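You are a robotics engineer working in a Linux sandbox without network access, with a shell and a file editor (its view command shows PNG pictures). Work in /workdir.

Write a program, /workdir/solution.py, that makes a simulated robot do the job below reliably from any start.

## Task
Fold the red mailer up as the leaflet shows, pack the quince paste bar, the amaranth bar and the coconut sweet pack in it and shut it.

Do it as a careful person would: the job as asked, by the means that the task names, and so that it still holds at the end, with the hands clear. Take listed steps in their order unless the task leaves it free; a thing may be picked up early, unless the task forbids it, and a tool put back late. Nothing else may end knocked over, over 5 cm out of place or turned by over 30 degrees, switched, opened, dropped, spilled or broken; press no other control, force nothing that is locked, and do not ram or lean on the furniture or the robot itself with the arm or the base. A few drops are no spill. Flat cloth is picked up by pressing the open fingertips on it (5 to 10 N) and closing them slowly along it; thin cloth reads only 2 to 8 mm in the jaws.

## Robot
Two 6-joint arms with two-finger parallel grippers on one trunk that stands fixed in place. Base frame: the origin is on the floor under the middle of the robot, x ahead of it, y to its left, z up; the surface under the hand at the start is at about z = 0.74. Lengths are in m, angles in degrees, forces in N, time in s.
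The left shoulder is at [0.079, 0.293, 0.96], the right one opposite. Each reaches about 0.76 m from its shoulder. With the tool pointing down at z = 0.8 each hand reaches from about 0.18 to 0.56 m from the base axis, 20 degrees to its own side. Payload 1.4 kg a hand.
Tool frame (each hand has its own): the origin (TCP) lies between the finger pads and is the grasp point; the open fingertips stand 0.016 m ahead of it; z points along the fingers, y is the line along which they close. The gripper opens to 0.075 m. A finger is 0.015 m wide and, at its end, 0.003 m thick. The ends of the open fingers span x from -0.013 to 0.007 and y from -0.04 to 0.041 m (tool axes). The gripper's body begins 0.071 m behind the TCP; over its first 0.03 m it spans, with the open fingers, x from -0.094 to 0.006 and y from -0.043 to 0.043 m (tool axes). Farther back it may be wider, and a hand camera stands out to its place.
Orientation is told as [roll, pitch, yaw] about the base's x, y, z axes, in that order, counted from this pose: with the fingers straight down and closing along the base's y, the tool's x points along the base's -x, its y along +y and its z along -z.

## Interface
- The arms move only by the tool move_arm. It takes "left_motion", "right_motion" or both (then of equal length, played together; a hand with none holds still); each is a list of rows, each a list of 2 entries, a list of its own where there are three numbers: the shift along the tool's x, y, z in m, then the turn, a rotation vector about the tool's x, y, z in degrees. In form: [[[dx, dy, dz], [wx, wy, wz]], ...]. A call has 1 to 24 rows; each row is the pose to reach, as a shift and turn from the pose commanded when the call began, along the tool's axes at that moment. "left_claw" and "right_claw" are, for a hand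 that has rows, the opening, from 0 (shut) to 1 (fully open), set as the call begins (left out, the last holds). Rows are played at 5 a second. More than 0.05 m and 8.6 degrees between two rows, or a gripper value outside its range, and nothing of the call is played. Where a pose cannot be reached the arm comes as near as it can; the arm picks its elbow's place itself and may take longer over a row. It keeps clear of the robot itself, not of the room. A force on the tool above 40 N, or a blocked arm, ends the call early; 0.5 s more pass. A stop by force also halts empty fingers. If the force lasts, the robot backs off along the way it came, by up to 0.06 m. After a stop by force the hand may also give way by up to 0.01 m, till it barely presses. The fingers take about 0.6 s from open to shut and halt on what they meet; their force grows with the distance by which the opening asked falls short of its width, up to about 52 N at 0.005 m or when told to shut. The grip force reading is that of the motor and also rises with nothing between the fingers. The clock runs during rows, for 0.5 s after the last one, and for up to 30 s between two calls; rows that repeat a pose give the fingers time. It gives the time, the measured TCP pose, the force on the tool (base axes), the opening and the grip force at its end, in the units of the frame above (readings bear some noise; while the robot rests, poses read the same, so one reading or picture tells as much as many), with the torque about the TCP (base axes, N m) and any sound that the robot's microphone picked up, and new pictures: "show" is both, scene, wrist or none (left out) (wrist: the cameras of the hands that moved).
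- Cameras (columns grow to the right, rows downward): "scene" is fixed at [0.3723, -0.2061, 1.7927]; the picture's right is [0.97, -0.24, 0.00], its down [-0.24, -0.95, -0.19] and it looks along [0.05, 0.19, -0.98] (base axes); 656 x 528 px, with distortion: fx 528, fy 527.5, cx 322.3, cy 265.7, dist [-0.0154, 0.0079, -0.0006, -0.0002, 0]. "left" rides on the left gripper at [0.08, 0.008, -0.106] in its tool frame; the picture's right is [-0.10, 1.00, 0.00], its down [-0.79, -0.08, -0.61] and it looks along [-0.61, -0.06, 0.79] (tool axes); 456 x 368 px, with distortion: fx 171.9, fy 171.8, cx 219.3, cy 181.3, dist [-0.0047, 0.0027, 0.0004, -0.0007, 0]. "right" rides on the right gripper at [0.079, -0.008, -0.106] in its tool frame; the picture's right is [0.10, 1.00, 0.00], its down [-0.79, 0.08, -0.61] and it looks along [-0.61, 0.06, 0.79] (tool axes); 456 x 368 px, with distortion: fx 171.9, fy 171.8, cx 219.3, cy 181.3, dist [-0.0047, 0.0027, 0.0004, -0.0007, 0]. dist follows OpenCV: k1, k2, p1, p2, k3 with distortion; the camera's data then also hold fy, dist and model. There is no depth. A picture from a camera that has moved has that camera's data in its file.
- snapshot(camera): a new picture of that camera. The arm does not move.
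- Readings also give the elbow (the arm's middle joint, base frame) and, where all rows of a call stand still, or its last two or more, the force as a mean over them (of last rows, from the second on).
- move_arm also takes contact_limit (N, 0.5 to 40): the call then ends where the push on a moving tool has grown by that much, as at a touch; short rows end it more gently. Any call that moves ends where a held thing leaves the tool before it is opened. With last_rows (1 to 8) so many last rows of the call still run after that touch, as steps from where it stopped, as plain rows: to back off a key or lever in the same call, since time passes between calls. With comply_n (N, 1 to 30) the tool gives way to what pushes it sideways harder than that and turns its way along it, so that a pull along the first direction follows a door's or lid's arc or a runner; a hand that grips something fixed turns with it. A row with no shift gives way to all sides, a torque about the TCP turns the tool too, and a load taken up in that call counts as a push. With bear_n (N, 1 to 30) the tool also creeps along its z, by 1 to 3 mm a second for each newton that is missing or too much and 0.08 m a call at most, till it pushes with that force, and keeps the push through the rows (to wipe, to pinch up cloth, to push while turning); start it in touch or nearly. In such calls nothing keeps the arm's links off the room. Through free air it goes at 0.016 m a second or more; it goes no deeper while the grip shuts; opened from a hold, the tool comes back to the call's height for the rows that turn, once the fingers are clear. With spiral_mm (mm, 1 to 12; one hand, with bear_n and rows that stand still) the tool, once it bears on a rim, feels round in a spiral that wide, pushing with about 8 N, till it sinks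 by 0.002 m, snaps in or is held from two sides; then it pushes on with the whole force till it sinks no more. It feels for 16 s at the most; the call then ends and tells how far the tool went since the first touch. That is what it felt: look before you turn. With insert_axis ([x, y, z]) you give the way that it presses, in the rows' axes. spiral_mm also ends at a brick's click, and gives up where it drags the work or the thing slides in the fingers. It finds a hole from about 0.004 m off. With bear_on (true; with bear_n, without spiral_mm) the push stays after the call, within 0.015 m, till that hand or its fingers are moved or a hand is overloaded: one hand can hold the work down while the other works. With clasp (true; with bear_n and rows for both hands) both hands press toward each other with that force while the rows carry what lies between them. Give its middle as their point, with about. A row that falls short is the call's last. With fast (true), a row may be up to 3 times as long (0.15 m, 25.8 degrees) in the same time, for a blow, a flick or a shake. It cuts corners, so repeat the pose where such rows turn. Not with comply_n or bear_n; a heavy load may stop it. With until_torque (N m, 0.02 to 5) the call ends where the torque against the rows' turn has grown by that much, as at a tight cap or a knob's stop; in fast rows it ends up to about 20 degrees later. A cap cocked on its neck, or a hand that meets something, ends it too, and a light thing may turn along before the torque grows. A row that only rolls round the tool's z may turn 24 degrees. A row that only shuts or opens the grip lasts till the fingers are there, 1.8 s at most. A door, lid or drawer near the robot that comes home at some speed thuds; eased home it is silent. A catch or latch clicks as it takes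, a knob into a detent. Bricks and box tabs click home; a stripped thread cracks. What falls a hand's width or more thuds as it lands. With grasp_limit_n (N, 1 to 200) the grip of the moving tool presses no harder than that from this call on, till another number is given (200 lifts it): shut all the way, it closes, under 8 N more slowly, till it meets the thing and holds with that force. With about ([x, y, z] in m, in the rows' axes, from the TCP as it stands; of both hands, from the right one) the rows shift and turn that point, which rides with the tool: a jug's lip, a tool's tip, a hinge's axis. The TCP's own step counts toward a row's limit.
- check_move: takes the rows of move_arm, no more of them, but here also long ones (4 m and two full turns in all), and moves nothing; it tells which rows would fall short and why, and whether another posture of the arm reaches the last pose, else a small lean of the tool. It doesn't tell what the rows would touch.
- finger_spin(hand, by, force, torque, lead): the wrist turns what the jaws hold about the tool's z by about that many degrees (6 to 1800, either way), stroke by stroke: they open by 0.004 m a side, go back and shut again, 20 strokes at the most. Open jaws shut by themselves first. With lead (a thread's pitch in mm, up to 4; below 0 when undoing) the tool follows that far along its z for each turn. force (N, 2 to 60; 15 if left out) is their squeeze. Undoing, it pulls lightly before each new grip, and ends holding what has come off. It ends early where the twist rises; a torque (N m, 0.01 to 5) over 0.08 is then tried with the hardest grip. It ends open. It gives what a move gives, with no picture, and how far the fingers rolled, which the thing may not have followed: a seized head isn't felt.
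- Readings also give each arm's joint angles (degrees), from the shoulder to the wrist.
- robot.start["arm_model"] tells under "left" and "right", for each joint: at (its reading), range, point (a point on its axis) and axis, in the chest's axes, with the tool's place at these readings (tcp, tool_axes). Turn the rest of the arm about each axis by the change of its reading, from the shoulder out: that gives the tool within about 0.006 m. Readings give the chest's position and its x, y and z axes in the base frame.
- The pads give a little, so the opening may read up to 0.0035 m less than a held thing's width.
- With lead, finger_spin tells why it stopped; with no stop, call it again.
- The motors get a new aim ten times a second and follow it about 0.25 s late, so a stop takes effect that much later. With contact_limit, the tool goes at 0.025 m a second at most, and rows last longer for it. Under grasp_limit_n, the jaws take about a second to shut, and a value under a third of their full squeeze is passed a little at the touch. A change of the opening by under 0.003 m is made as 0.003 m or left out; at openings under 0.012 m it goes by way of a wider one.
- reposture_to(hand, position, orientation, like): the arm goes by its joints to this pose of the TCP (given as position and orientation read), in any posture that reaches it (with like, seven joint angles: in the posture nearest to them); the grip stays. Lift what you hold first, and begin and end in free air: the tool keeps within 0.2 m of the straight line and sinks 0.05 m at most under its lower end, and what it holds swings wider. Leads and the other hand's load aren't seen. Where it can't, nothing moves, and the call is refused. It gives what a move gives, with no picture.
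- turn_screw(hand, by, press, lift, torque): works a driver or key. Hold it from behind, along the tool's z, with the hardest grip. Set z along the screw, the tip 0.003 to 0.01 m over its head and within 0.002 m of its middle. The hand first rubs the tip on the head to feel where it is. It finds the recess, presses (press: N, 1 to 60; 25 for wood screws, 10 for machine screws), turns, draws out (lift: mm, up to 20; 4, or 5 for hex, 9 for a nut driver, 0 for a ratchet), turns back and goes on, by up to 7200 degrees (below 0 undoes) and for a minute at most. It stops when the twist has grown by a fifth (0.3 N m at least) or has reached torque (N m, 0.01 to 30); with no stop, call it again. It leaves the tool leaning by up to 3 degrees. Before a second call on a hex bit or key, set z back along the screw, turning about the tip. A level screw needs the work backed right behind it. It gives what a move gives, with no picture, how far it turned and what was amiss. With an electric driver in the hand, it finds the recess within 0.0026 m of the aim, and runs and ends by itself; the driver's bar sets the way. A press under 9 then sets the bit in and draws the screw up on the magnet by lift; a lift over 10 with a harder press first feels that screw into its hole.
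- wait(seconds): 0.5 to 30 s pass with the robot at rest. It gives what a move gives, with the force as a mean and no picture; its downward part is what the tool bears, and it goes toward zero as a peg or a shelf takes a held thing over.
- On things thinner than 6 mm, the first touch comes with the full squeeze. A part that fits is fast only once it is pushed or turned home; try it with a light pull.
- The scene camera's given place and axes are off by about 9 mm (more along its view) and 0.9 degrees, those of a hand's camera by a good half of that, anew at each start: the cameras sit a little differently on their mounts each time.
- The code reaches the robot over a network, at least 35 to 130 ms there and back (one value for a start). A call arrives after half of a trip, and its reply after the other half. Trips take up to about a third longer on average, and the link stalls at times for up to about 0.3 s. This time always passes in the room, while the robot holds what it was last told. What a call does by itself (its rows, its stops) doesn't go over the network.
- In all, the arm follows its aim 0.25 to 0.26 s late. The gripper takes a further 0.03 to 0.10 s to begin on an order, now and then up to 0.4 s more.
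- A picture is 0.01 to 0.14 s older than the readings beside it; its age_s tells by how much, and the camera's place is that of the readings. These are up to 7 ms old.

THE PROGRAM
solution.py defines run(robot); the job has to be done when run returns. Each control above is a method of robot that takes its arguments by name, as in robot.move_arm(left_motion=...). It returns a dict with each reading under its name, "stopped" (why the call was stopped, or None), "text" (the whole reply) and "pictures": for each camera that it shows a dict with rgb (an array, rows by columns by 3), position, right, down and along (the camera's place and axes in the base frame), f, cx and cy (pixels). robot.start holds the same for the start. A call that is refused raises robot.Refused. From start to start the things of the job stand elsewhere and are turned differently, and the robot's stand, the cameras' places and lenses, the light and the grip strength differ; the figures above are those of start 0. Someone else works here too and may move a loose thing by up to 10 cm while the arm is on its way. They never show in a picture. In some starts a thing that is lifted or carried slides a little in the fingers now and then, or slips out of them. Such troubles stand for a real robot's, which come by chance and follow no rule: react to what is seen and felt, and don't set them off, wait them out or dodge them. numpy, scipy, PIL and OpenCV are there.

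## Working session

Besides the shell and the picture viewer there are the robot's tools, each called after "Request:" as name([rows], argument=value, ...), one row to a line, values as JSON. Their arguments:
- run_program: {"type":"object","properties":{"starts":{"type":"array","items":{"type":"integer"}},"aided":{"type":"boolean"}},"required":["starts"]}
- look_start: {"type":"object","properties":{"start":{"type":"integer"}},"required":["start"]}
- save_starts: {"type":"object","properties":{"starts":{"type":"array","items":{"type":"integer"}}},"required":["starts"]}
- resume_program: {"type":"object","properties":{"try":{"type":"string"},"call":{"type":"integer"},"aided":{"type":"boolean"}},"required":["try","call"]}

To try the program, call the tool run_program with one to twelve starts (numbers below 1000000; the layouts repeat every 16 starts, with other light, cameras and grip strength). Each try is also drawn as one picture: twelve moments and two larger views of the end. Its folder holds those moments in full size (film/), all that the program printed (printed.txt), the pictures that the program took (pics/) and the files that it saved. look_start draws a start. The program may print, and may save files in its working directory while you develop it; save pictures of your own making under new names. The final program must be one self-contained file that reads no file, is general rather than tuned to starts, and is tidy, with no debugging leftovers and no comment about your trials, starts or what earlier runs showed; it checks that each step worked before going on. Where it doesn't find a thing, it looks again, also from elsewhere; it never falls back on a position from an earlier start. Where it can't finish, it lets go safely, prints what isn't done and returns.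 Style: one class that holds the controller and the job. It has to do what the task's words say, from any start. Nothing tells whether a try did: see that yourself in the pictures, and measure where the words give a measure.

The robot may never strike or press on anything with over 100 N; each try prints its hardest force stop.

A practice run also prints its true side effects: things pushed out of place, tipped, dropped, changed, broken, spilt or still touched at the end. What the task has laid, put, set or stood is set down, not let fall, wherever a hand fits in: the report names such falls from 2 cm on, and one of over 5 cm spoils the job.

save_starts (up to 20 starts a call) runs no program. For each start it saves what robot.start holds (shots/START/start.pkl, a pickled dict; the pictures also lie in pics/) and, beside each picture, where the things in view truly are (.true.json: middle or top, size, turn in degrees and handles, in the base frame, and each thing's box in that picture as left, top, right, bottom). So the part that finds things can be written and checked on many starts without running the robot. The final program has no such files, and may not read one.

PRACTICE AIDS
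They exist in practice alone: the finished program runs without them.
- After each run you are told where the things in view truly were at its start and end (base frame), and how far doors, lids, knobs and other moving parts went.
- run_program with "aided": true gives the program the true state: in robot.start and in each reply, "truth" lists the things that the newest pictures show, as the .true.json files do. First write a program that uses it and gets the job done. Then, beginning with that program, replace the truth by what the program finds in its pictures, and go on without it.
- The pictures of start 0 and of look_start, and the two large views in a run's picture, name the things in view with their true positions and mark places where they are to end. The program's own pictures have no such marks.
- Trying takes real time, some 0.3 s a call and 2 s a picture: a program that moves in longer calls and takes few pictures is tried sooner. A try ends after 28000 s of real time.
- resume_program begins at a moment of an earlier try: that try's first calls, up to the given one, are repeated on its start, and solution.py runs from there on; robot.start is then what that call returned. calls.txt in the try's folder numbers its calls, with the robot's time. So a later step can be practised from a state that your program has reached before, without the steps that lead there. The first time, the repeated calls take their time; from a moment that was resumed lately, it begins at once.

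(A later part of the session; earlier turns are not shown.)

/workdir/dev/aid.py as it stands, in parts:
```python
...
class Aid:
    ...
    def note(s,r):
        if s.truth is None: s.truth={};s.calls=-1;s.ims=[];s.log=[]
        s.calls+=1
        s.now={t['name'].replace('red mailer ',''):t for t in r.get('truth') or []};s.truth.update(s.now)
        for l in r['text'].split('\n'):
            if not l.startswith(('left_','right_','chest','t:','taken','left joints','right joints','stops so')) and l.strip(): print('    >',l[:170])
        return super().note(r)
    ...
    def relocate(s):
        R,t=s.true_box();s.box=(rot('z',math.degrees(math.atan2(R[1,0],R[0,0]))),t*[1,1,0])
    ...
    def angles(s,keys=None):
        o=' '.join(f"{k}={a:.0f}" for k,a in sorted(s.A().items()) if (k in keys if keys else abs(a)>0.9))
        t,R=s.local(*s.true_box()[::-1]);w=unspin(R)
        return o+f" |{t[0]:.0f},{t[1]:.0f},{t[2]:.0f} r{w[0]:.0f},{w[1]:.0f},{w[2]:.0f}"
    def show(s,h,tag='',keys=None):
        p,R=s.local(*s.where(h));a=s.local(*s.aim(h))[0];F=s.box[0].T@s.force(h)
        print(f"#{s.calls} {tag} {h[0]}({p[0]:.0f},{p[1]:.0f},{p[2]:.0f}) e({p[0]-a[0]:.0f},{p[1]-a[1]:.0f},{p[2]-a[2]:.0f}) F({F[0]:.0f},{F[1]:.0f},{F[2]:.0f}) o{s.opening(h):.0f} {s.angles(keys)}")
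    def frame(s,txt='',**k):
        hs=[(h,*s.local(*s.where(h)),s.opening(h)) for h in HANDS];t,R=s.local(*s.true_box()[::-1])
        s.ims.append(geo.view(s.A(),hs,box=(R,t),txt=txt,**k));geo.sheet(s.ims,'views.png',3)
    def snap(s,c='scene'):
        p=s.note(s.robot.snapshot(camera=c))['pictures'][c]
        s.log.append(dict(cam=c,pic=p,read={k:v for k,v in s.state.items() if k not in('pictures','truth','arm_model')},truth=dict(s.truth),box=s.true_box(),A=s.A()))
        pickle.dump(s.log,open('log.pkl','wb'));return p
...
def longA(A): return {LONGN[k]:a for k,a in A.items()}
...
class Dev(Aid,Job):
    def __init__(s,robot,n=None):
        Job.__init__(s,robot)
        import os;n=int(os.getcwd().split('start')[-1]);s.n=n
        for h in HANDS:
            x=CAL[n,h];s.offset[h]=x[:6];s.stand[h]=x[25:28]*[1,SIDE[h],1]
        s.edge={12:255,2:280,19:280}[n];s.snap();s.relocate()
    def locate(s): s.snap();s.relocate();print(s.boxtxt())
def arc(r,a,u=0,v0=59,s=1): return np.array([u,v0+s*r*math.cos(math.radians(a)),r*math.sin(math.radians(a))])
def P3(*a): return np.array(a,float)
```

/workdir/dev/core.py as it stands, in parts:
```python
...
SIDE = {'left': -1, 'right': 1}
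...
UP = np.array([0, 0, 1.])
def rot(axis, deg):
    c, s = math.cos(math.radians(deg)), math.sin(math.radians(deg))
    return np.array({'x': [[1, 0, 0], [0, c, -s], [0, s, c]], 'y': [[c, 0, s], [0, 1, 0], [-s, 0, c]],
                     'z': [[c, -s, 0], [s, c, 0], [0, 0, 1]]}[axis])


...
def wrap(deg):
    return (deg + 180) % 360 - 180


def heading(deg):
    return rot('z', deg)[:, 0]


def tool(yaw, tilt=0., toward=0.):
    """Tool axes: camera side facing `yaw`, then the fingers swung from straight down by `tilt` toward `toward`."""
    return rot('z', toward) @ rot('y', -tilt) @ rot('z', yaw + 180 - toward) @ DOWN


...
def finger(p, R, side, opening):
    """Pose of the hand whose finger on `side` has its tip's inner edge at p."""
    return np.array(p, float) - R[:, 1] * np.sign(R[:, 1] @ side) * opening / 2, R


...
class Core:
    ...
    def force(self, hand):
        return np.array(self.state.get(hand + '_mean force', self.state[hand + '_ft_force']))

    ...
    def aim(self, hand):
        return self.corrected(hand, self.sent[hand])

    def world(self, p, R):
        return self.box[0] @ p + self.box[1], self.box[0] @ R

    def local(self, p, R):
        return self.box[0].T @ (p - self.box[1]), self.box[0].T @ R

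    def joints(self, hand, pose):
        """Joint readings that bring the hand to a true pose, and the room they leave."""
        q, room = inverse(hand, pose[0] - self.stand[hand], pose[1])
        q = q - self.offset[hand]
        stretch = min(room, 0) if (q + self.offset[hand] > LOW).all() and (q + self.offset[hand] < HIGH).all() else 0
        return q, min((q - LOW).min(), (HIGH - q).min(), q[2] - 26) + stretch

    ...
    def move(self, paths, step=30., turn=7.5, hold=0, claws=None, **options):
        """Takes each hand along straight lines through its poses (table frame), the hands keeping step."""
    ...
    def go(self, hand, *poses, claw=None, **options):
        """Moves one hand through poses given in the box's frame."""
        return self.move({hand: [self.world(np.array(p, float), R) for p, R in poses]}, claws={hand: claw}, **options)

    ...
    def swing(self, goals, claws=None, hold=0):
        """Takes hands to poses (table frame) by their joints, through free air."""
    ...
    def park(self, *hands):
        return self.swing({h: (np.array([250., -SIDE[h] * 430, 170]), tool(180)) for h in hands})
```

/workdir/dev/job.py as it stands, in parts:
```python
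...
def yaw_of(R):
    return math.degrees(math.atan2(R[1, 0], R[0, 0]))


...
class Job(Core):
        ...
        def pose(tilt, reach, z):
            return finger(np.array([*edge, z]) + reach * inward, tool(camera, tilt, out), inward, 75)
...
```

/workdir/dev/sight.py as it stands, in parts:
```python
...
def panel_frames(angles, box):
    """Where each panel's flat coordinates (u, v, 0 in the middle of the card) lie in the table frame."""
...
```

Request:
resume_program(try="028_start12", call=71, aided=true)

```text
start 12: the program crashed; ended at 104 s after 9 calls; force stops 0; side effects: sweets box lid is still touched; picture: runs/030_start12/film.png
truly, at the start (base frame, m): red mailer middle [0.386, 0.015, 0.741], turned -84.0 degrees; quince paste bar middle [0.333, 0.281, 0.75], turned -149.0 degrees; red mailer inside top [0.39, 0.016, 0.743], turned -84.0 degrees; amaranth bar middle [0.581, 0.278, 0.749], turned 22.0 degrees; coconut sweet pack middle [0.531, -0.208, 0.749], turned -17.0 degrees; red mailer right front ear middle [0.314, -0.115, 0.741], turned to -0.0 degrees (shut 90.0, open 0.0); red mailer right outer wall middle [0.401, -0.112, 0.741], turned to -0.0 degrees (shut 90.0, open 0.0); red mailer right wall top middle [0.404, -0.144, 0.741], turned to 0.0 degrees (shut 90.0, open 0.0); red mailer right inner wall middle [0.408, -0.175, 0.741], turned to 0.0 degrees (shut 90.0, open 0.0); red mailer front wall middle [0.299, 0.005, 0.741], turned to 0.0 degrees (shut 90.0, open 0.0); red mailer right back ear middle [0.486, -0.096, 0.741], turned to 0.0 degrees (shut 90.0, open 0.0); red mailer left front ear middle [0.287, 0.126, 0.741], turned to -0.0 degrees (shut 90.0, open 0.0); red mailer left inner wall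 middle [0.365, 0.206, 0.741], turned to 0.0 degrees (shut 90.0, open 0.0); red mailer left wall top middle [0.369, 0.174, 0.741], turned to 0.0 degrees (shut 90.0, open 0.0); red mailer left outer wall middle [0.372, 0.142, 0.741], turned to -0.0 degrees (shut 90.0, open 0.0); red mailer back wall middle [0.474, 0.025, 0.741], turned to -0.0 degrees (shut 90.0, open 0.0)
truly, at the end (base frame, m): red mailer middle [0.384, -0.062, 0.741], turned -9.0 degrees; quince paste bar middle [0.333, 0.281, 0.75], turned -149.0 degrees; red mailer inside top [0.384, -0.058, 0.743], turned -9.0 degrees; amaranth bar middle [0.581, 0.278, 0.749], turned 22.0 degrees; coconut sweet pack middle [0.558, -0.218, 0.749], turned -44.0 degrees; red mailer tuck flap middle [0.397, 0.026, 0.937], turned to 11.7 degrees (shut 90.0, open 0.0); red mailer front wall middle [0.371, -0.148, 0.746], turned to 9.9 degrees (shut 90.0, open 0.0); red mailer lid middle [0.396, 0.018, 0.855], turned to 2.3 degrees (shut 90.0, open 0.0); red mailer back wall middle [0.393, 0.002, 0.77], turned to 78.0 degrees (shut 90.0, open 0.0); red mailer left front ear middle [0.251, -0.129, 0.746], turned to 0.3 degrees (shut 90.0, open 0.0); red mailer left lid wing middle [0.289, 0.034, 0.856], turned to 0.1 degrees (shut 90.0, open 0.0); red mailer right lid wing middle [0.503, 0.002, 0.856], turned to 0.5 degrees (shut 90.0, open 0.0); red mailer right front ear middle [0.491, -0.165, 0.746], turned to 0.2 degrees (shut 90.0, open 0.0); red mailer left outer wall middle [0.258, -0.043, 0.742], turned to 0.1 degrees (shut 90.0, open 0.0); red mailer right outer wall middle [0.51, -0.081, 0.742], turned to 0.1 degrees (shut 90.0, open 0.0); red mailer left back ear middle [0.274, 0.02, 0.769], turned to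 0.2 degrees (shut 90.0, open 0.0)
truly, parts that move: red mailer right front ear turns from 90 (shut) to 0 (open) degrees: -0 at the start, -0 to 0.2 on the way, 0.2 at the end; red mailer right outer wall turns from 90 (shut) to 0 (open) degrees: -0 at the start, -0 to 0.2 on the way, 0.1 at the end; red mailer right wall top turns from 90 (shut) to 0 (open) degrees: 0 at the start, 0 to 0 on the way, 0 at the end; red mailer right inner wall turns from 90 (shut) to 0 (open) degrees: 0 at the start, 0 to 0 on the way, 0 at the end; red mailer front wall turns from 90 (shut) to 0 (open) degrees: 0 at the start, 0 to 9.9 on the way, 9.9 at the end; red mailer right back ear turns from 90 (shut) to 0 (open) degrees: 0 at the start, 0 to 0 on the way, 0 at the end; red mailer left front ear turns from 90 (shut) to 0 (open) degrees: -0 at the start, -0 to 0.3 on the way, 0.3 at the end; red mailer left inner wall turns from 90 (shut) to 0 (open) degrees: 0 at the start, 0 to 0 on the way, -0 at the end
#3 hold r(-2,-24,1) e(-2,6,17) F(1,-1,9) o0 F=10 T=9 |0,-0,0 r-0,0,0
#4 lift l(-1,184,125) e(-1,3,-6) F(-0,3,-1) o75 B=24 F=10 L=12 T=13 |0,-3,0 r-0,0,-0
#5 lift l(-3,-20,192) e(-3,0,2) F(1,2,0) o75 B=103 F=10 L=10 T=12 |0,-3,0 r-0,0,-0
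#6 top l(-2,-87,149) e(-2,-0,2) F(-5,2,2) o75 B=131 F=10 L=9 T=12 |0,-3,0 r-0,0,-0
#6  r(-2,-24,1) e(-2,6,17) F(-0,-2,10) o0 B=131 F=10 L=9 T=12 |0,-3,0 r-0,0,-0
#7 back l(-1,66,197) e(-1,-1,-1) F(-1,-1,-1) o75 B=78 F=10 L=2 T=12 |-0,-3,0 r-0,0,-0
Traceback (most recent call last):
  File "solution.py", line 19, in run
    b.go('left',(P3(30,130,270),tool(180,30,-90)),(P3(30,0,270),tool(180)),claw=0)
    ~~~~^^^^^^^^^^^^^^^^^^^^^^^^^^^^^^^^^^^^^^^^^^^^^^^^^^^^^^^^^^^^^^^^^^^^^^^^^^
  File "/workdir/dev/core.py", line 180, in go
    return self.move({hand: [self.world(np.array(p, float), R) for p, R in poses]}, claws={hand: claw}, **options)
           ~~~~~~~~~^^^^^^^^^^^^^^^^^^^^^^^^^^^^^^^^^^^^^^^^^^^^^^^^^^^^^^^^^^^^^^^^^^^^^^^^^^^^^^^^^^^^^^^^^^^^^^
  File "/workdir/dev/core.py", line 175, in move
    rows[h].append(self.solve(h, (P[i][0] + k * (P[i + 1][0] - P[i][0]), spin(k * turns[h]) @ P[i][1])))
                   ~~~~~~~~~~^^^^^^^^^^^^^^^^^^^^^^^^^^^^^^^^^^^^^^^^^^^^^^^^^^^^^^^^^^^^^^^^^^^^^^^^^^
  File "/workdir/dev/core.py", line 142, in solve
    raise Trouble(f'the {hand} hand cannot reach {p.round()} {self.joints(hand, pose)[0].round()}')
core.Trouble: the left hand cannot reach [414. -66. 270.] [ 41.  60.  14. 111.  89.  37.]
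```

```bash
cd /workdir; cat runs/030_start12/calls.txt | tail -12; cat > solution.py <<'E'
import sys,time
sys.path.insert(0,'/workdir/dev')
from aid import *
def run(robot):
    b=Dev(robot)
    H=tool(180,52,90);V=heading(90)
    L=lambda p,t=55:finger(p,tool(180,t,-90),V,75)
    b.go('left',*[L(arc(170,a)) for a in (65,50)]);b.snap();b.show('left','back')
    b.note(robot.wait(seconds=3));b.snap();b.show('left','later')
    for top in (137,145):
        b.go('left',*[L(arc(170,a)) for a in list(range(65,126,15))+[top]],hold=3);b.snap();b.show('left','top')
        b.go('left',*[L(arc(170,a)) for a in range(125,49,-15)]);b.snap();b.show('left','back')
E
```

```text
69 88.2 s move_arm
70 90.0 s move_arm
71 90.1 s snapshot
72 90.2 s snapshot
73 92.4 s move_arm
74 94.2 s move_arm
75 96.2 s move_arm
76 98.9 s move_arm
77 100.5 s move_arm
78 102.5 s move_arm
79 103.8 s move_arm
80 103.9 s snapshot
```

Request:
resume_program(try="030_start12", call=77, aided=true)

```text
start 12: the program ran to its end; ended at 121 s after 13 calls; force stops 0; side effects: sweets box is still touched; picture: runs/031_start12/film.png
truly, at the start (base frame, m): red mailer middle [0.386, 0.015, 0.741], turned -84.0 degrees; quince paste bar middle [0.333, 0.281, 0.75], turned -149.0 degrees; red mailer inside top [0.39, 0.016, 0.743], turned -84.0 degrees; amaranth bar middle [0.581, 0.278, 0.749], turned 22.0 degrees; coconut sweet pack middle [0.531, -0.208, 0.749], turned -17.0 degrees; red mailer right front ear middle [0.314, -0.115, 0.741], turned to -0.0 degrees (shut 90.0, open 0.0); red mailer right outer wall middle [0.401, -0.112, 0.741], turned to -0.0 degrees (shut 90.0, open 0.0); red mailer right wall top middle [0.404, -0.144, 0.741], turned to 0.0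 degrees (shut 90.0, open 0.0); red mailer right inner wall middle [0.408, -0.175, 0.741], turned to 0.0 degrees (shut 90.0, open 0.0); red mailer front wall middle [0.299, 0.005, 0.741], turned to 0.0 degrees (shut 90.0, open 0.0); red mailer right back ear middle [0.486, -0.096, 0.741], turned to 0.0 degrees (shut 90.0, open 0.0); red mailer left front ear middle [0.287, 0.126, 0.741], turned to -0.0 degrees (shut 90.0, open 0.0); red mailer left inner wall middle [0.365, 0.206, 0.741], turned to 0.0 degrees (shut 90.0, open 0.0); red mailer left wall top middle [0.369, 0.174, 0.741], turned to 0.0 degrees (shut 90.0, open 0.0); red mailer left outer wall middle [0.372, 0.142, 0.741], turned to -0.0 degrees (shut 90.0, open 0.0); red mailer back wall middle [0.474, 0.025, 0.741], turned to -0.0 degrees (shut 90.0, open 0.0)
truly, at the end (base frame, m): red mailer middle [0.384, -0.062, 0.741], turned -8.0 degrees; quince paste bar middle [0.333, 0.281, 0.75], turned -149.0 degrees; red mailer inside top [0.384, -0.058, 0.743], turned -8.0 degrees; amaranth bar middle [0.581, 0.278, 0.749], turned 22.0 degrees; coconut sweet pack middle [0.558, -0.218, 0.749], turned -44.0 degrees; red mailer tuck flap middle [0.404, 0.076, 0.922], turned to 11.4 degrees (shut 90.0, open 0.0); red mailer front wall middle [0.371, -0.148, 0.746], turned to 9.9 degrees (shut 90.0, open 0.0); red mailer lid middle [0.4, 0.046, 0.846], turned to 0.3 degrees (shut 90.0, open 0.0); red mailer back wall middle [0.394, 0.009, 0.768], turned to 64.5 degrees (shut 90.0, open 0.0); red mailer left outer wall middle [0.258, -0.043, 0.742], turned to 0.0 degrees (shut 90.0, open 0.0); red mailer left front ear middle [0.251, -0.129, 0.746], turned to 0.3 degrees (shut 90.0, open 0.0); red mailer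 right outer wall middle [0.51, -0.08, 0.741], turned to 0.0 degrees (shut 90.0, open 0.0); red mailer right front ear middle [0.491, -0.165, 0.746], turned to 0.2 degrees (shut 90.0, open 0.0); red mailer right lid wing middle [0.507, 0.03, 0.847], turned to 0.5 degrees (shut 90.0, open 0.0); red mailer left lid wing middle [0.293, 0.062, 0.847], turned to 0.1 degrees (shut 90.0, open 0.0); red mailer left back ear middle [0.275, 0.027, 0.766], turned to -1.0 degrees (shut 90.0, open 0.0)
truly, parts that move: red mailer right front ear turns from 90 (shut) to 0 (open) degrees: -0 at the start, -0 to 0.2 on the way, 0.2 at the end; red mailer right outer wall turns from 90 (shut) to 0 (open) degrees: -0 at the start, -0 to 0.2 on the way, 0 at the end; red mailer right wall top turns from 90 (shut) to 0 (open) degrees: 0 at the start, 0 to 0 on the way, 0 at the end; red mailer right inner wall turns from 90 (shut) to 0 (open) degrees: 0 at the start, 0 to 0 on the way, 0 at the end; red mailer front wall turns from 90 (shut) to 0 (open) degrees: 0 at the start, 0 to 9.9 on the way, 9.9 at the end; red mailer right back ear turns from 90 (shut) to 0 (open) degrees: 0 at the start, 0 to 0 on the way, 0 at the end; red mailer left front ear turns from 90 (shut) to 0 (open) degrees: -0 at the start, -0 to 0.3 on the way, 0.3 at the end; red mailer left inner wall turns from 90 (shut) to 0 (open) degrees: 0 at the start, 0 to 0 on the way, -0 at the end
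#3 back l(1,146,161) e(1,-0,0) F(3,-0,-1) o75 B=70 F=10 L=2 T=12 |0,0,0 r-0,0,0
#5 later l(-0,146,161) e(-0,-0,0) F(0,0,1) o75 B=70 F=10 L=2 T=12 |0,0,0 r-0,0,0
#7 top l(0,-86,145) e(0,0,-2) F(-4,3,1) o75 B=134 F=10 L=7 T=11 |0,-0,0 r-0,0,-0
#9 back l(1,147,161) e(1,-0,0) F(0,0,1) o75 B=64 F=10 T=11 |0,0,0 r-0,0,-0
#11 top l(-0,-100,129) e(-0,2,1) F(-2,3,3) o75 B=137 F=10 L=14 T=11 lbe=-5 |-0,-0,0 r-0,0,0
#13 back l(0,146,161) e(0,-1,0) F(-5,-1,-1) o75 B=64 F=10 T=11 lbe=-1 |-0,-0,0 r-0,0,0
```

```bash
cd /workdir; cat > solution.py <<'E'
import sys,time
sys.path.insert(0,'/workdir/dev')
from aid import *
def run(robot):
    b=Dev(robot)
    V=heading(90)
    K=tool(180,35,-90)
    F=lambda p,t=55:finger(p,tool(180,t,90),-V,24)
    b.swing({'left':b.world(P3(30,30,60),K),'right':b.world(*F([-35,-130,40]))},claws={'right':24,'left':0})
    b.move({'left':[b.world(P3(30,30,z),K) for z in (10,-12)],'right':[b.world(*F([-35,-130,z])) for z in (12,2)]},step=15,hold=1)
    b.show('left','hold')
    A=lambda r,a:F(arc(r,a,-35,-59,-1))
    b.go('right',F([-35,-106,2]),A(45,15),step=12);now=15
    for top in (50,70,90,110,130,130,150):
        b.go('right',*[A(45,a) for a in np.linspace(now,top,8)[1:]],hold=2);m=b.A()['F'];f=b.force('right')
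        now=max(10,top-80)
        b.go('right',*[A(45,a) for a in np.linspace(top,now,8)[1:]],hold=2);r=b.A()['F']
        print(top,m,r,f,b.angles())
E
```

```text
(no output)
```

Request:
resume_program(try="028_start12", call=71, aided=true)

```text
start 12: the program ran to its end; ended at 130 s after 18 calls; force stops 0; side effects: sweets box is still touched; picture: runs/032_start12/film.png
truly, at the start (base frame, m): red mailer middle [0.386, 0.015, 0.741], turned -84.0 degrees; quince paste bar middle [0.333, 0.281, 0.75], turned -149.0 degrees; red mailer inside top [0.39, 0.016, 0.743], turned -84.0 degrees; amaranth bar middle [0.581, 0.278, 0.749], turned 22.0 degrees; coconut sweet pack middle [0.531, -0.208, 0.749], turned -17.0 degrees; red mailer right front ear middle [0.314, -0.115, 0.741], turned to -0.0 degrees (shut 90.0, open 0.0); red mailer right outer wall middle [0.401, -0.112, 0.741], turned to -0.0 degrees (shut 90.0, open 0.0); red mailer right wall top middle [0.404, -0.144, 0.741], turned to 0.0 degrees (shut 90.0, open 0.0); red mailer right inner wall middle [0.408, -0.175, 0.741], turned to 0.0 degrees (shut 90.0, open 0.0); red mailer front wall middle [0.299, 0.005, 0.741], turned to 0.0 degrees (shut 90.0, open 0.0); red mailer right back ear middle [0.486, -0.096, 0.741], turned to 0.0 degrees (shut 90.0, open 0.0); red mailer left front ear middle [0.287, 0.126, 0.741], turned to -0.0 degrees (shut 90.0, open 0.0); red mailer left inner wall middle [0.365, 0.206, 0.741], turned to 0.0 degrees (shut 90.0, open 0.0); red mailer left wall top middle [0.369, 0.174, 0.741], turned to 0.0 degrees (shut 90.0, open 0.0); red mailer left outer wall middle [0.372, 0.142, 0.741], turned to -0.0 degrees (shut 90.0, open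 0.0); red mailer back wall middle [0.474, 0.025, 0.741], turned to -0.0 degrees (shut 90.0, open 0.0)
truly, at the end (base frame, m): red mailer middle [0.381, -0.054, 0.741], turned -16.0 degrees; quince paste bar middle [0.333, 0.281, 0.75], turned -149.0 degrees; red mailer inside top [0.382, -0.051, 0.743], turned -16.0 degrees; amaranth bar middle [0.581, 0.278, 0.749], turned 22.0 degrees; coconut sweet pack middle [0.558, -0.218, 0.749], turned -44.0 degrees; red mailer front wall middle [0.363, -0.12, 0.769], turned to 71.6 degrees (shut 90.0, open 0.0); red mailer back wall middle [0.405, 0.03, 0.742], turned to 0.1 degrees (shut 90.0, open 0.0); red mailer right outer wall middle [0.504, -0.089, 0.741], turned to 0.0 degrees (shut 90.0, open 0.0); red mailer right back ear middle [0.521, -0.004, 0.742], turned to 0.3 degrees (shut 90.0, open 0.0); red mailer left front ear middle [0.246, -0.087, 0.768], turned to -0.7 degrees (shut 90.0, open 0.0); red mailer right wall top middle [0.535, -0.098, 0.742], turned to 0.2 degrees (shut 90.0, open 0.0); red mailer right front ear middle [0.479, -0.153, 0.768], turned to -0.7 degrees (shut 90.0, open 0.0); red mailer lid middle [0.428, 0.114, 0.742], turned to -0.1 degrees (shut 90.0, open 0.0); red mailer left outer wall middle [0.258, -0.02, 0.742], turned to 0.0 degrees (shut 90.0, open 0.0); red mailer left back ear middle [0.288, 0.062, 0.742], turned to 0.5 degrees (shut 90.0, open 0.0); red mailer right lid wing middle [0.533, 0.086, 0.742], turned to 0.5 degrees (shut 90.0, open 0.0)
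truly, parts that move: red mailer right front ear turns from 90 (shut) to 0 (open) degrees: -0 at the start, -9.3 to 0.2 on the way, -0.7 at the end; red mailer right outer wall turns from 90 (shut) to 0 (open) degrees: -0 at the start, -0 to 0.9 on the way, 0 at the end; red mailer right wall top turns from 90 (shut) to 0 (open) degrees: 0 at the start, 0 to 0.3 on the way, 0.2 at the end; red mailer right inner wall turns from 90 (shut) to 0 (open) degrees: 0 at the start, 0 to 0 on the way, 0 at the end; red mailer front wall turns from 90 (shut) to 0 (open) degrees: 0 at the start, 0 to 139.4 on the way, 71.6 at the end; red mailer right back ear turns from 90 (shut) to 0 (open) degrees: 0 at the start, 0 to 0.3 on the way, 0.3 at the end; red mailer left front ear turns from 90 (shut) to 0 (open) degrees: -0 at the start, -9.3 to 0.3 on the way, -0.7 at the end; red mailer left inner wall turns from 90 (shut) to 0 (open) degrees: 0 at the start, 0 to 0 on the way, -0 at the end
#3 hold l(27,25,1) e(-3,-5,13) F(1,4,13) o0 F=10 T=9 |1,-3,0 r-0,-0,0
50 33.7 17.0 [ 0.2 -5.4 -3.3] F=17 T=9 |0,-4,0 r0,-0,-0
70 38.5 19.2 [-2.  -6.5 -4.2] F=19 T=9 |-1,-5,0 r0,-0,-1
90 42.1 19.2 [-1.9 -8.5 -3.7] F=19 T=9 |-1,-6,0 r0,0,-2
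110 75.8 36.6 [-4.7 -7.   0.9] F=37 T=9 |-4,4,0 r0,-0,-7
130 118.1 59.5 [-3.8 -4.8  3.1] F=60 T=9 |-4,4,0 r0,-0,-7
130 120.0 63.2 [-3.2 -3.7  3.9] F=63 T=9 |-4,4,0 r0,-0,-7
150 139.4 71.6 [ -2.7 -11.   10.3] F=72 T=9 |-4,4,0 r0,-0,-8
```

```bash
cd /workdir; for d in runs/00[5-9]* runs/01[0-7]*; do echo "== $d $(wc -l < $d/printed.txt)"; grep -E "fe=[3-9][0-9]|fe=1[0-9][0-9]|be=[3-9][0-9]" $d/printed.txt | cut -c1-150 | head -30; done | head -90
```

```text
== runs/005_start12 25
== runs/006_start12 36
== runs/007_start12 18
== runs/008_start12 15
== runs/009_start12 17
== runs/010_start12 26
== runs/011_start12 15
== runs/012_start12 21
30 push rfe=32 F=0 | box 0,-0,1 y-84 t0
45 push rfe=45 F=0 | box 0,-0,1 y-84 t0
60 push rfe=56 F=0 | box 0,-0,1 y-84 t0
75 push rfe=69 F=0 | box 0,-0,1 y-84 t0
 rel rfe=39 F=0 | box 0,-0,1 y-84 t0
90 push rfe=82 F=0 | box 0,-0,1 y-84 t0
 rel rfe=51 F=0 | box 0,-0,1 y-84 t0
110 push rfe=104 F=0 | box 0,-0,1 y-84 t0
 rel rfe=68 F=0 | box 0,-0,1 y-84 t0
130 push rfe=122 F=0 | box 0,-0,1 y-84 t0
 rel rfe=84 F=0 | box 0,-0,1 y-84 t0
150 push rfe=117 F=0 | box 0,-0,1 y-84 t0
 rel rfe=82 F=0 | box 0,-0,1 y-84 t0
rfe=82 F=0 | box 1,-0,1 y-84 t0
rfe=82 F=0 | box 1,-0,1 y-84 t0
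== runs/013_start12 35
== runs/014_start12 45
== runs/015_start12 28
== runs/016_start12 72
== runs/017_start12 23
```

```bash
cd /workdir
cat > solution.py <<'E'
import sys,time
sys.path.insert(0,'/workdir/dev')
from aid import *
def run(robot):
    b=Dev(robot)
    H=tool(180,52,90);V=heading(90)
    L=lambda p,t=55:finger(p,tool(180,t,-90),V,75)
    b.swing({'right':b.world(P3(0,-30,50),H),'left':b.world(*L([0,300,40]))},{'right':0,'left':75})
    b.move({'right':[b.world(P3(0,-30,z),H) for z in (10,-16)],'left':[b.world(*L([0,300,z])) for z in (12,2)]},step=15,hold=1)
    b.go('left',L([0,258,2]),*[L(arc(r,a)) for r,a in ((192,8),(183,20),(175,35))],*[L(arc(170,a)) for a in (50,65,80,95,110,125,140)],hold=2,step=45);b.show('left','top')
    b.go('left',*[L(arc(170,a)) for a in (125,110,95,80,65,50)],L([-200,160,130]),step=45);b.snap();b.show('left','back');b.relocate()
    K=tool(180,12,-90)
    F=lambda d,z,t=55:finger([-10,-59-d,z],tool(180,t,90),-V,24)
    b.move({'left':[b.world(P3(-200,20,110),K),b.world(P3(10,25,70),K)],'right':[b.world(P3(0,-40,60),H),b.world(*F(71,40))]},claws={'right':24,'left':0},step=45)
    b.frame()
    b.move({'left':[b.world(P3(10,25,z),K) for z in (10,-7)],'right':[b.world(*F(71,z)) for z in (12,2)]},step=15,hold=1)
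    b.show('left','hold')
    for P in ([(47,2),(48,14),(44,32)],[(32,46,50),(15,50,45)],[(-5,48,42),(-22,42,42),(-38,32,42)]):
        b.go('right',*[F(*p) for p in P],step=15);b.show('right')
    b.frame()
    b.go('right',F(-10,45,42),F(30,35,42),hold=2);b.show('right','rest')
    b.go('right',F(-10,45,42),F(-38,32,42),F(-48,18,38),step=15,hold=2);b.show('right','deep')
    b.go('right',F(-10,45,42),F(30,35,42),hold=2);b.show('right','rest')
    b.go('right',F(-10,45,42),F(-38,32,42),F(-48,18,35),F(-55,0,30),step=15,hold=2);b.show('right','deeper')
    b.go('right',F(-10,45,42),F(30,35,42),hold=2);b.show('right','rest')
E
```

```text
(no output)
```

Request:
resume_program(try="028_start12", call=71, aided=true)

```text
start 12: the program ran to its end; ended at 122 s after 16 calls; force stops 1, the hardest at 45 N; side effects: sweets box is still touched; sweets box front is still touched; picture: runs/033_start12/film.png
truly, at the start (base frame, m): red mailer middle [0.386, 0.015, 0.741], turned -84.0 degrees; quince paste bar middle [0.333, 0.281, 0.75], turned -149.0 degrees; red mailer inside top [0.39, 0.016, 0.743], turned -84.0 degrees; amaranth bar middle [0.581, 0.278, 0.749], turned 22.0 degrees; coconut sweet pack middle [0.531, -0.208, 0.749], turned -17.0 degrees; red mailer right front ear middle [0.314, -0.115, 0.741], turned to -0.0 degrees (shut 90.0, open 0.0); red mailer right outer wall middle [0.401, -0.112, 0.741], turned to -0.0 degrees (shut 90.0, open 0.0); red mailer right wall top middle [0.404, -0.144, 0.741], turned to 0.0 degrees (shut 90.0, open 0.0); red mailer right inner wall middle [0.408, -0.175, 0.741], turned to 0.0 degrees (shut 90.0, open 0.0); red mailer front wall middle [0.299, 0.005, 0.741], turned to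 0.0 degrees (shut 90.0, open 0.0); red mailer right back ear middle [0.486, -0.096, 0.741], turned to 0.0 degrees (shut 90.0, open 0.0); red mailer left front ear middle [0.287, 0.126, 0.741], turned to -0.0 degrees (shut 90.0, open 0.0); red mailer left inner wall middle [0.365, 0.206, 0.741], turned to 0.0 degrees (shut 90.0, open 0.0); red mailer left wall top middle [0.369, 0.174, 0.741], turned to 0.0 degrees (shut 90.0, open 0.0); red mailer left outer wall middle [0.372, 0.142, 0.741], turned to -0.0 degrees (shut 90.0, open 0.0); red mailer back wall middle [0.474, 0.025, 0.741], turned to -0.0 degrees (shut 90.0, open 0.0)
truly, at the end (base frame, m): red mailer middle [0.382, -0.062, 0.742], turned -11.0 degrees; quince paste bar middle [0.333, 0.281, 0.75], turned -149.0 degrees; red mailer inside top [0.383, -0.058, 0.744], turned -11.0 degrees; amaranth bar middle [0.581, 0.278, 0.749], turned 22.0 degrees; coconut sweet pack middle [0.558, -0.218, 0.749], turned -44.0 degrees; red mailer front wall middle [0.37, -0.128, 0.771], turned to 73.9 degrees (shut 90.0, open 0.0); red mailer back wall middle [0.395, 0.01, 0.766], turned to 59.6 degrees (shut 90.0, open 0.0); red mailer left front ear middle [0.252, -0.118, 0.767], turned to -28.8 degrees (shut 90.0, open 0.0); red mailer lid middle [0.403, 0.053, 0.841], turned to 1.6 degrees (shut 90.0, open 0.0); red mailer right back ear middle [0.514, -0.013, 0.765], turned to 0.1 degrees (shut 90.0, open 0.0); red mailer right outer wall middle [0.507, -0.086, 0.743], turned to 0.7 degrees (shut 90.0, open 0.0); red mailer right front ear middle [0.483, -0.161, 0.767], turned to -28.8 degrees (shut 90.0, open 0.0); red mailer left back ear middle [0.276, 0.032, 0.765], turned to -0.0 degrees (shut 90.0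, open 0.0); red mailer left outer wall middle [0.256, -0.039, 0.743], turned to 0.6 degrees (shut 90.0, open 0.0); red mailer right lid wing middle [0.51, 0.034, 0.842], turned to 0.5 degrees (shut 90.0, open 0.0); red mailer right wall top middle [0.539, -0.092, 0.743], turned to 0.3 degrees (shut 90.0, open 0.0)
truly, parts that move: red mailer right front ear turns from 90 (shut) to 0 (open) degrees: -0 at the start, -52.2 to 0.2 on the way, -28.8 at the end; red mailer right outer wall turns from 90 (shut) to 0 (open) degrees: -0 at the start, -0 to 1 on the way, 0.7 at the end; red mailer right wall top turns from 90 (shut) to 0 (open) degrees: 0 at the start, 0 to 0.3 on the way, 0.3 at the end; red mailer right inner wall turns from 90 (shut) to 0 (open) degrees: 0 at the start, 0 to 0 on the way, 0 at the end; red mailer front wall turns from 90 (shut) to 0 (open) degrees: 0 at the start, 0 to 152 on the way, 73.9 at the end; red mailer right back ear turns from 90 (shut) to 0 (open) degrees: 0 at the start, 0 to 0.1 on the way, 0.1 at the end; red mailer left front ear turns from 90 (shut) to 0 (open) degrees: -0 at the start, -52.2 to 0.3 on the way, -28.8 at the end; red mailer left inner wall turns from 90 (shut) to 0 (open) degrees: 0 at the start, 0 to 0 on the way, -0 at the end
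#4 top l(-1,-92,142) e(-1,0,2) F(-4,2,1) o75 B=133 F=10 L=10 T=12 |0,-5,0 r-0,0,-1
#6 back l(-201,138,162) e(-1,-1,2) F(3,1,-0) o75 B=61 F=10 L=10 T=12 |0,-5,0 r0,0,-1
#8 hold l(8,25,2) e(-2,-0,9) F(-1,2,12) o0 B=60 F=10 L=2 T=12 |-0,-5,0 r-0,-0,-0
#9  r(-11,-100,38) e(-1,-4,-4) F(2,-1,-5) o24 B=60 F=23 L=2 T=12 |-0,-4,5 r-4,0,-0
#10  r(-13,-79,48) e(-3,-14,-10) F(3,-7,-4) o25 B=60 F=48 L=2 T=12 ro=1 |-1,-3,4 r-3,0,-1
#11  r(-13,-25,35) e(-3,-13,-5) F(-2,-10,5) o24 B=60 F=137 L=2 T=12 lfe=-3 rfe=-3 |-1,-2,0 r0,-0,-1
#12 rest r(-11,-82,44) e(-1,-2,1) F(-0,-0,1) o24 B=60 F=69 L=2 T=12 lfe=-1 rfe=-1 |-1,-2,0 r0,-0,-1
#13 deep r(-14,-12,29) e(-4,-10,4) F(1,-17,20) o24 B=60 F=149 L=2 T=12 lfe=-33 rfe=-33 |-2,1,0 r0,0,-2
#14 rest r(-10,-82,45) e(0,-2,2) F(0,-0,1) o24 B=60 F=71 L=2 T=12 lfe=-15 rfe=-15 |-2,1,1 r-0,0,-2
    > stopped in row 11 (right hand): the force on the tool passed its limit at 45 N (the readings are from after the stop); the commanded pose is now the measured one
#15 deeper r(-12,-11,28) e(0,0,0) F(2,-2,5) o24 B=60 F=152 L=2 T=12 lfe=-52 rfe=-52 |-2,2,0 r0,-0,-2
#16 rest r(-9,-78,46) e(1,2,3) F(-0,1,2) o24 B=60 F=74 L=2 T=12 lfe=-29 rfe=-29 |-2,1,1 r-1,0,-2
```

```bash
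cd /workdir; cat >> dev/job.py <<'E'

    def on(self, panel, u, v, **bent):
        """A point of a panel in the box's frame, with the creases as last seen but for those given."""
        R, t = panel_frames(dict(self.bend, **bent), (np.eye(3), np.zeros(3)))[panel]
        return R @ [u, v, 0] + t

    def carry(self, x, y, yaw):
        """Takes the box by its front wall and slides it to a pose."""
        for _ in range(3):
            start, now = self.box[1] * (1, 1, 0), yaw_of(self.box[0])
            shift, turn = np.array([x, y, 0]) - start, wrap(yaw - now)
            if np.linalg.norm(shift) < 20 and abs(turn) < 8:
                return
            course = [(rot('z', now + k * turn), start + k * shift) for k in np.linspace(0, 1, 11)]

            def follow(hand, p, R):
                rooms = [self.joints(hand, (B @ p + t, B @ R))[1] for B, t in course]
                return next((k for k, room in enumerate(rooms) if room < 4), len(rooms)), min(rooms)
            grips = [(h, np.array([u, -59 - 36 * math.sin(math.radians(tilt)), 38]), tool(camera, tilt, 90))
                     for h in HANDS for u in (-40, 40) for camera in (0, 180) for tilt in (15, 0, -12)]
            hand, p, R = max(grips, key=lambda grip: follow(*grip))
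            steps = follow(hand, p, R)[0]
            print(hand,p,steps,follow(hand,p,R))
            self.park(*(h for h in HANDS if h != hand))
            over = self.on('front', p[0], -117) - 0 * UP
            self.go(hand, (over + 30 * UP, R), claw=50, step=45)
            self.go(hand, ((over + p) / 2 * (1, 1, 0) + 38 * UP, R))
            self.go(hand, (p, R), claw=0, hold=3, grasp_limit_n=20)
            self.show(hand,'pinched')
            self.move({hand: [(B @ p + t, B @ R) for B, t in course[1:steps]]}, hold=1)
            self.box = course[steps - 1]
            self.show(hand,'turned')
            self.go(hand, (p, R), (over + 30 * UP, R), claw=50, grasp_limit_n=200, step=20)
            self.locate()
E
python - <<'E'
s=open('/workdir/dev/aid.py').read()
s=s.replace("s.edge={12:255,2:280,19:280}[n];s.snap();s.relocate()","s.edge={12:255,2:280,19:280}[n];s.snap();s.relocate()\n    @property\n    def bend(s): return longA(s.A())")
open('/workdir/dev/aid.py','w').write(s)
E
cat > solution.py <<'E'
import sys,time
sys.path.insert(0,'/workdir/dev')
from aid import *
def run(robot):
    b=Dev(robot)
    p,R=b.local(*b.aim('left'))
    b.move({'left':[b.world(P3(10,0,100),R),b.world(P3(-200,0,110),R)],'right':[b.world(P3(0,-130,110),tool(180,20,90))]})
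    b.carry(390,10,-90)
    b.park('left','right');b.locate()
    W={h:tool(90-90*SIDE[h],28,90+90*SIDE[h]) for h in HANDS}
    for h,o in (('right','left'),('left','right')):
        s=SIDE[h]
        def ear(w,phi):
            sv=1 if w=='back' else -1
            p=b.on(f'{h} {w} ear',s*137,sv*85,**{f'{h} {w} ear':phi});p[2]=max(p[2],25)
            return p,W[h]
        up=lambda pose,z=85:(pose[0]*(1,1,0)+z*UP,pose[1])
        b.swing({o:b.world(P3(-s*55,0,90),W[o]),h:b.world(*up(ear('front',-35)))},{h:0,o:0})
        b.move({o:[b.world(P3(-s*55,0,z),W[o]) for z in (12,-12)],h:[b.world(*ear('front',-35))]});b.show(o,'hold')
        for w in ('front','back'):
            if w=='back': b.go(h,up(ear(w,-35)),ear(w,-35),step=45)
            b.go(h,*[ear(w,a) for a in range(-10,111,20)],step=20,hold=1);b.show(h,w);b.frame(az=-150 if s<0 else -30)
            b.go(h,ear(w,75),up(ear(w,50)));b.show(h,'off')
        b.go(o,(P3(-s*45,0,90),W[o]));b.relocate()
    b.park('left','right');b.locate();print(b.angles())
E
```

```text
(no output)
```

Request:
resume_program(try="033_start12", call=83, aided=true)

```text
start 12: the program ran to its end; ended at 161 s after 29 calls; force stops 1, the hardest at 40 N; side effects: none; picture: runs/034_start12/film.png
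truly, at the start (base frame, m): red mailer middle [0.386, 0.015, 0.741], turned -84.0 degrees; quince paste bar middle [0.333, 0.281, 0.75], turned -149.0 degrees; red mailer inside top [0.39, 0.016, 0.743], turned -84.0 degrees; amaranth bar middle [0.581, 0.278, 0.749], turned 22.0 degrees; coconut sweet pack middle [0.531, -0.208, 0.749], turned -17.0 degrees; red mailer right front ear middle [0.314, -0.115, 0.741], turned to -0.0 degrees (shut 90.0, open 0.0); red mailer right outer wall middle [0.401, -0.112, 0.741], turned to -0.0 degrees (shut 90.0, open 0.0); red mailer right wall top middle [0.404, -0.144, 0.741], turned to 0.0 degrees (shut 90.0, open 0.0); red mailer right inner wall middle [0.408, -0.175, 0.741], turned to 0.0 degrees (shut 90.0, open 0.0); red mailer front wall middle [0.299, 0.005, 0.741], turned to 0.0 degrees (shut 90.0, open 0.0); red mailer right back ear middle [0.486, -0.096, 0.741], turned to 0.0 degrees (shut 90.0, open 0.0); red mailer left front ear middle [0.287, 0.126, 0.741], turned to -0.0 degrees (shut 90.0, open 0.0); red mailer left inner wall middle [0.365, 0.206, 0.741], turned to 0.0 degrees (shut 90.0, open 0.0); red mailer left wall top middle [0.369, 0.174, 0.741], turned to 0.0 degrees (shut 90.0, open 0.0); red mailer left outer wall middle [0.372, 0.142, 0.741], turned to -0.0 degrees (shut 90.0, open 0.0); red mailer back wall middle [0.474, 0.025, 0.741], turned to -0.0 degrees (shut 90.0, open 0.0)
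truly, at the end (base frame, m): red mailer middle [0.44, 0.039, 0.741], turned -83.0 degrees; quince paste bar middle [0.333, 0.283, 0.75], turned -148.0 degrees; red mailer inside top [0.444, 0.039, 0.743], turned -83.0 degrees; amaranth bar middle [0.581, 0.278, 0.749], turned 22.0 degrees; coconut sweet pack middle [0.53, -0.262, 0.749], turned -13.0 degrees; red mailer left inner wall middle [0.417, 0.229, 0.742], turned to -0.0 degrees (shut 90.0, open 0.0); red mailer left wall top middle [0.421, 0.198, 0.742], turned to -0.0 degrees (shut 90.0, open 0.0); red mailer left front ear middle [0.381, 0.139, 0.776], turned to 63.6 degrees (shut 90.0, open 0.0); red mailer left outer wall middle [0.425, 0.165, 0.742], turned to 0.0 degrees (shut 90.0, open 0.0); red mailer left back ear middle [0.484, 0.154, 0.777], turned to 58.0 degrees (shut 90.0, open 0.0); red mailer right inner wall middle [0.464, -0.151, 0.742], turned to 0.2 degrees (shut 90.0, open 0.0); red mailer right front ear middle [0.387, -0.09, 0.768], turned to 1.4 degrees (shut 90.0, open 0.0); red mailer left lid wing middle [0.555, 0.162, 0.834], turned to -1.4 degrees (shut 90.0, open 0.0); red mailer right wall top middle [0.46, -0.12, 0.742], turned to 0.2 degrees (shut 90.0, open 0.0); red mailer right outer wall middle [0.456, -0.088, 0.742], turned to 0.0 degrees (shut 90.0, open 0.0); red mailer front wall middle [0.372, 0.03, 0.768], turned to 69.5 degrees (shut 90.0, open 0.0)
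truly, parts that move: red mailer right front ear turns from 90 (shut) to 0 (open) degrees: -0 at the start, -3.4 to 1.4 on the way, 1.4 at the end; red mailer right outer wall turns from 90 (shut) to 0 (open) degrees: -0 at the start, -0 to 1 on the way, 0 at the end; red mailer right wall top turns from 90 (shut) to 0 (open) degrees: 0 at the start, 0 to 0.2 on the way, 0.2 at the end; red mailer right inner wall turns from 90 (shut) to 0 (open) degrees: 0 at the start, 0 to 0.2 on the way, 0.2 at the end; red mailer front wall turns from 90 (shut) to 0 (open) degrees: 0 at the start, 0 to 136.6 on the way, 69.5 at the end; red mailer right back ear turns from 90 (shut) to 0 (open) degrees: 0 at the start, 0 to 0.1 on the way, 0 at the end; red mailer left front ear turns from 90 (shut) to 0 (open) degrees: -0 at the start, -3.4 to 122.5 on the way, 63.6 at the end; red mailer left inner wall turns from 90 (shut) to 0 (open) degrees: 0 at the start, 0 to 0 on the way, -0 at the end
left [-40.  -51.5  38. ] 11 (11, np.float64(21.95228459933641))
#6 pinched l(-38,-50,28) e(2,1,-10) F(1,-1,0) o2 B=57 F=100 L=1 T=12 lfe=-1 rfe=-1 |0,7,1 r-0,-0,-0
#7 turned l(-36,-50,27) e(4,2,-11) F(3,1,-1) o2 B=58 F=100 L=1 T=12 |1,7,1 r-1,-0,0
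box 399,9 yaw -90.4
box 399,9 yaw -90.3
    > stopped in row 4 (left hand): the force on the tool passed its limit at 40 N (the readings are from after the stop); the commanded pose is now the measured one
#13 hold l(-52,0,5) e(0,0,0) F(-2,-3,1) o0 B=58 F=69 L=1 T=12 |-0,-0,0 r0,0,-0
#14 front r(81,-31,40) e(0,-0,0) F(3,-3,0) o0 B=56 F=68 L=1 T=12 rfe=1 |-29,41,1 r-0,0,7
#15 off r(122,-39,84) e(1,-0,-1) F(-1,3,-1) o0 B=56 F=68 L=1 T=12 rfe=1 |-29,41,0 r-0,0,7
#17 back r(80,40,46) e(-0,-1,1) F(0,-1,0) o0 B=56 F=68 L=1 T=12 rfe=1 |-29,41,0 r-0,-0,7
#18 off r(121,46,84) e(-1,-1,-1) F(-0,-1,-2) o0 B=56 F=68 L=1 T=12 rfe=1 |-29,41,0 r-0,-0,7
#21 hold r(53,-2,2) e(-2,-2,14) F(7,-5,26) o0 B=56 F=68 L=1 T=12 rfe=1 |-0,0,0 r-0,0,-0
#22 front l(-84,-33,39) e(-3,-1,-1) F(-2,-4,2) o0 B=56 F=81 L=1 T=12 lfe=122 rfe=1 |-0,0,0 r-0,0,-0
#23 off l(-122,-30,84) e(0,1,-1) F(0,1,-1) o0 B=56 F=70 L=1 T=12 lfe=64 rfe=1 |-0,0,0 r0,0,-0
#25 back l(-85,52,47) e(-5,0,-1) F(-3,-6,1) o0 B=53 F=70 L=1 T=12 lbe=117 lfe=64 lw=-1 rfe=1 |-0,0,0 r0,0,-0
#26 off l(-122,49,84) e(-0,-0,-1) F(0,1,-1) o0 B=53 F=70 L=1 T=12 lbe=58 lfe=64 lw=-1 rfe=1 |-0,0,0 r-0,0,-0
box 440,39 yaw -83.0
B=53 F=70 L=1 T=12 lbe=58 lfe=64 lw=-1 rfe=1 |0,0,0 r0,0,-0
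```

```bash
cd /workdir; cat runs/012_start12/solution.py | tail -25; cat runs/012_start12/printed.txt | head -8; cat runs/012_start12/calls.txt | tail -32 | tr '\n' ';'; echo; cat runs/034_start12/calls.txt | tail -32 | tr '\n' ';'
```

```text
import sys
sys.path.insert(0,'/workdir/dev')
from bot2 import *
def run(robot):
    b=Bot(robot,DQ[12],(0.386,0.0105,-83.6))
    b.snap()
    h='right';K=['F','rfe']
    def P(u,z,t):
        R=tool(-90,t,180);return (np.array((u,-83,z))-R[:,1]*37.5*np.sign(R[0,1]),R)
    def A(a,r,t): return P(94.8+r*np.cos(np.radians(a))+2*np.sin(np.radians(a)),1.5+r*np.sin(np.radians(a)),t)
    b.go(h,(170,-83,45),P(165,15,60),claw=1);b.go(h,P(165,3,60),P(135,3,60),step=8,hold=1);b.show(h,'under',K)
    for a,t in ((30,55),(45,45),(60,35),(75,25),(90,10),(110,-10),(130,-25),(150,-40)):
        b.go(h,A(a-10,38,t+5),A(a,38,t),step=10,hold=1);print(a,'push',b.angles(K))
        b.go(h,A(a-20,38,min(t+15,58)),A(max(a-40,5),38,min(t+30,60)),step=15,hold=1);print(' rel',b.angles(K))
    for i in range(2):
        b.take(robot.wait(seconds=8));print(b.angles(K))
    b.snap()
    b.save()
#3 under r aim[116. -83.  35.] err[ 1.   0.3 -1.4] F[ 0.8  1.8 -0.6] o74.8 rfe=13 F=0 | box 0,-0,1 y-84 t0
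30 push rfe=32 F=0 | box 0,-0,1 y-84 t0
 rel rfe=17 F=0 | box 0,-0,1 y-84 t0
45 push rfe=45 F=0 | box 0,-0,1 y-84 t0
 rel rfe=19 F=0 | box 0,-0,1 y-84 t0
60 push rfe=56 F=0 | box 0,-0,1 y-84 t0
 rel rfe=27 F=0 | box 0,-0,1 y-84 t0
75 push rfe=69 F=0 | box 0,-0,1 y-84 t0
26 66.4 s move_arm;27 68.0 s move_arm;28 69.4 s move_arm;29 71.0 s move_arm;30 74.5 s move_arm;31 76.5 s move_arm;32 80.5 s move_arm;33 82.7 s move_arm;34 87.1 s move_arm;35 89.3 s move_arm;36 89.4 s snapshot;37 91.6 s move_arm;38 93.7 s move_arm;39 95.0 s move_arm;40 96.3 s move_arm;41 97.7 s move_arm;42 99.1 s move_arm;43 100.7 s move_arm;44 102.3 s move_arm;45 104.1 s move_arm;46 105.7 s move_arm;47 107.7 s move_arm;48 109.3 s move_arm;49 111.5 s move_arm;50 113.1 s move_arm;51 114.9 s move_arm;52 116.5 s move_arm;53 118.2 s move_arm;54 119.8 s move_arm;55 128.4 s wait;56 137.0 s wait;57 137.1 s snapshot;
81 109.2 s move_arm;82 111.0 s move_arm;83 113.0 s move_arm;84 113.1 s snapshot;85 116.2 s move_arm;86 117.8 s move_arm;87 119.4 s move_arm;88 120.4 s move_arm;89 123.8 s move_arm;90 128.7 s move_arm;91 130.4 s move_arm;92 130.6 s snapshot;93 132.6 s move_arm;94 132.7 s snapshot;95 134.7 s move_arm;96 136.3 s move_arm;97 138.5 s move_arm;98 139.9 s move_arm;99 141.5 s move_arm;100 143.7 s move_arm;101 145.1 s move_arm;102 146.3 s move_arm;103 147.3 s move_arm;104 148.7 s move_arm;105 150.9 s move_arm;106 152.3 s move_arm;107 153.9 s move_arm;108 156.1 s move_arm;109 157.5 s move_arm;110 158.9 s move_arm;111 161.3 s move_arm;112 161.4 s snapshot;
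```

```bash
cd /workdir; cat > solution.py <<'E'
import sys,time
sys.path.insert(0,'/workdir/dev')
from aid import *
def run(robot):
    b=Dev(robot)
    W={h:tool(90-90*SIDE[h],28,90+90*SIDE[h]) for h in HANDS}
    for h,o in (('right','left'),):
        s=SIDE[h]
        def ear(w,phi):
            sv=1 if w=='back' else -1
            p=b.on(f'{h} {w} ear',s*137,sv*85,**{f'{h} {w} ear':phi});p[2]=max(p[2],25)
            return p,W[h]
        up=lambda pose,z=85:(pose[0]*(1,1,0)+z*UP,pose[1])
        b.swing({o:b.world(P3(-s*55,0,90),W[o]),h:b.world(*up(ear('front',-35)))},{h:0,o:0})
        b.move({o:[b.world(P3(-s*55,0,z),W[o]) for z in (12,-8)],h:[b.world(*ear('front',-35))]});b.show(o,'hold')
        w='front'
        b.go(h,*[ear(w,a) for a in range(-10,31,20)],step=20)
        for dwell,pace in ((0,20),(0,5),(3,20),(12,20),(0,20)):
            b.go(h,*[ear(w,a) for a in range(50,111,20)],step=20);m=b.A()['rfe']
            if dwell: b.note(robot.wait(seconds=dwell))
            b.go(h,*[ear(w,a) for a in range(90,29,-20)],step=pace,hold=1);r=b.A()['rfe']
            b.note(robot.wait(seconds=4));b.snap();print(dwell,pace,m,r,b.A()['rfe'],b.A()['B'],b.A()['F'])
E
```

```text
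(no output)
```

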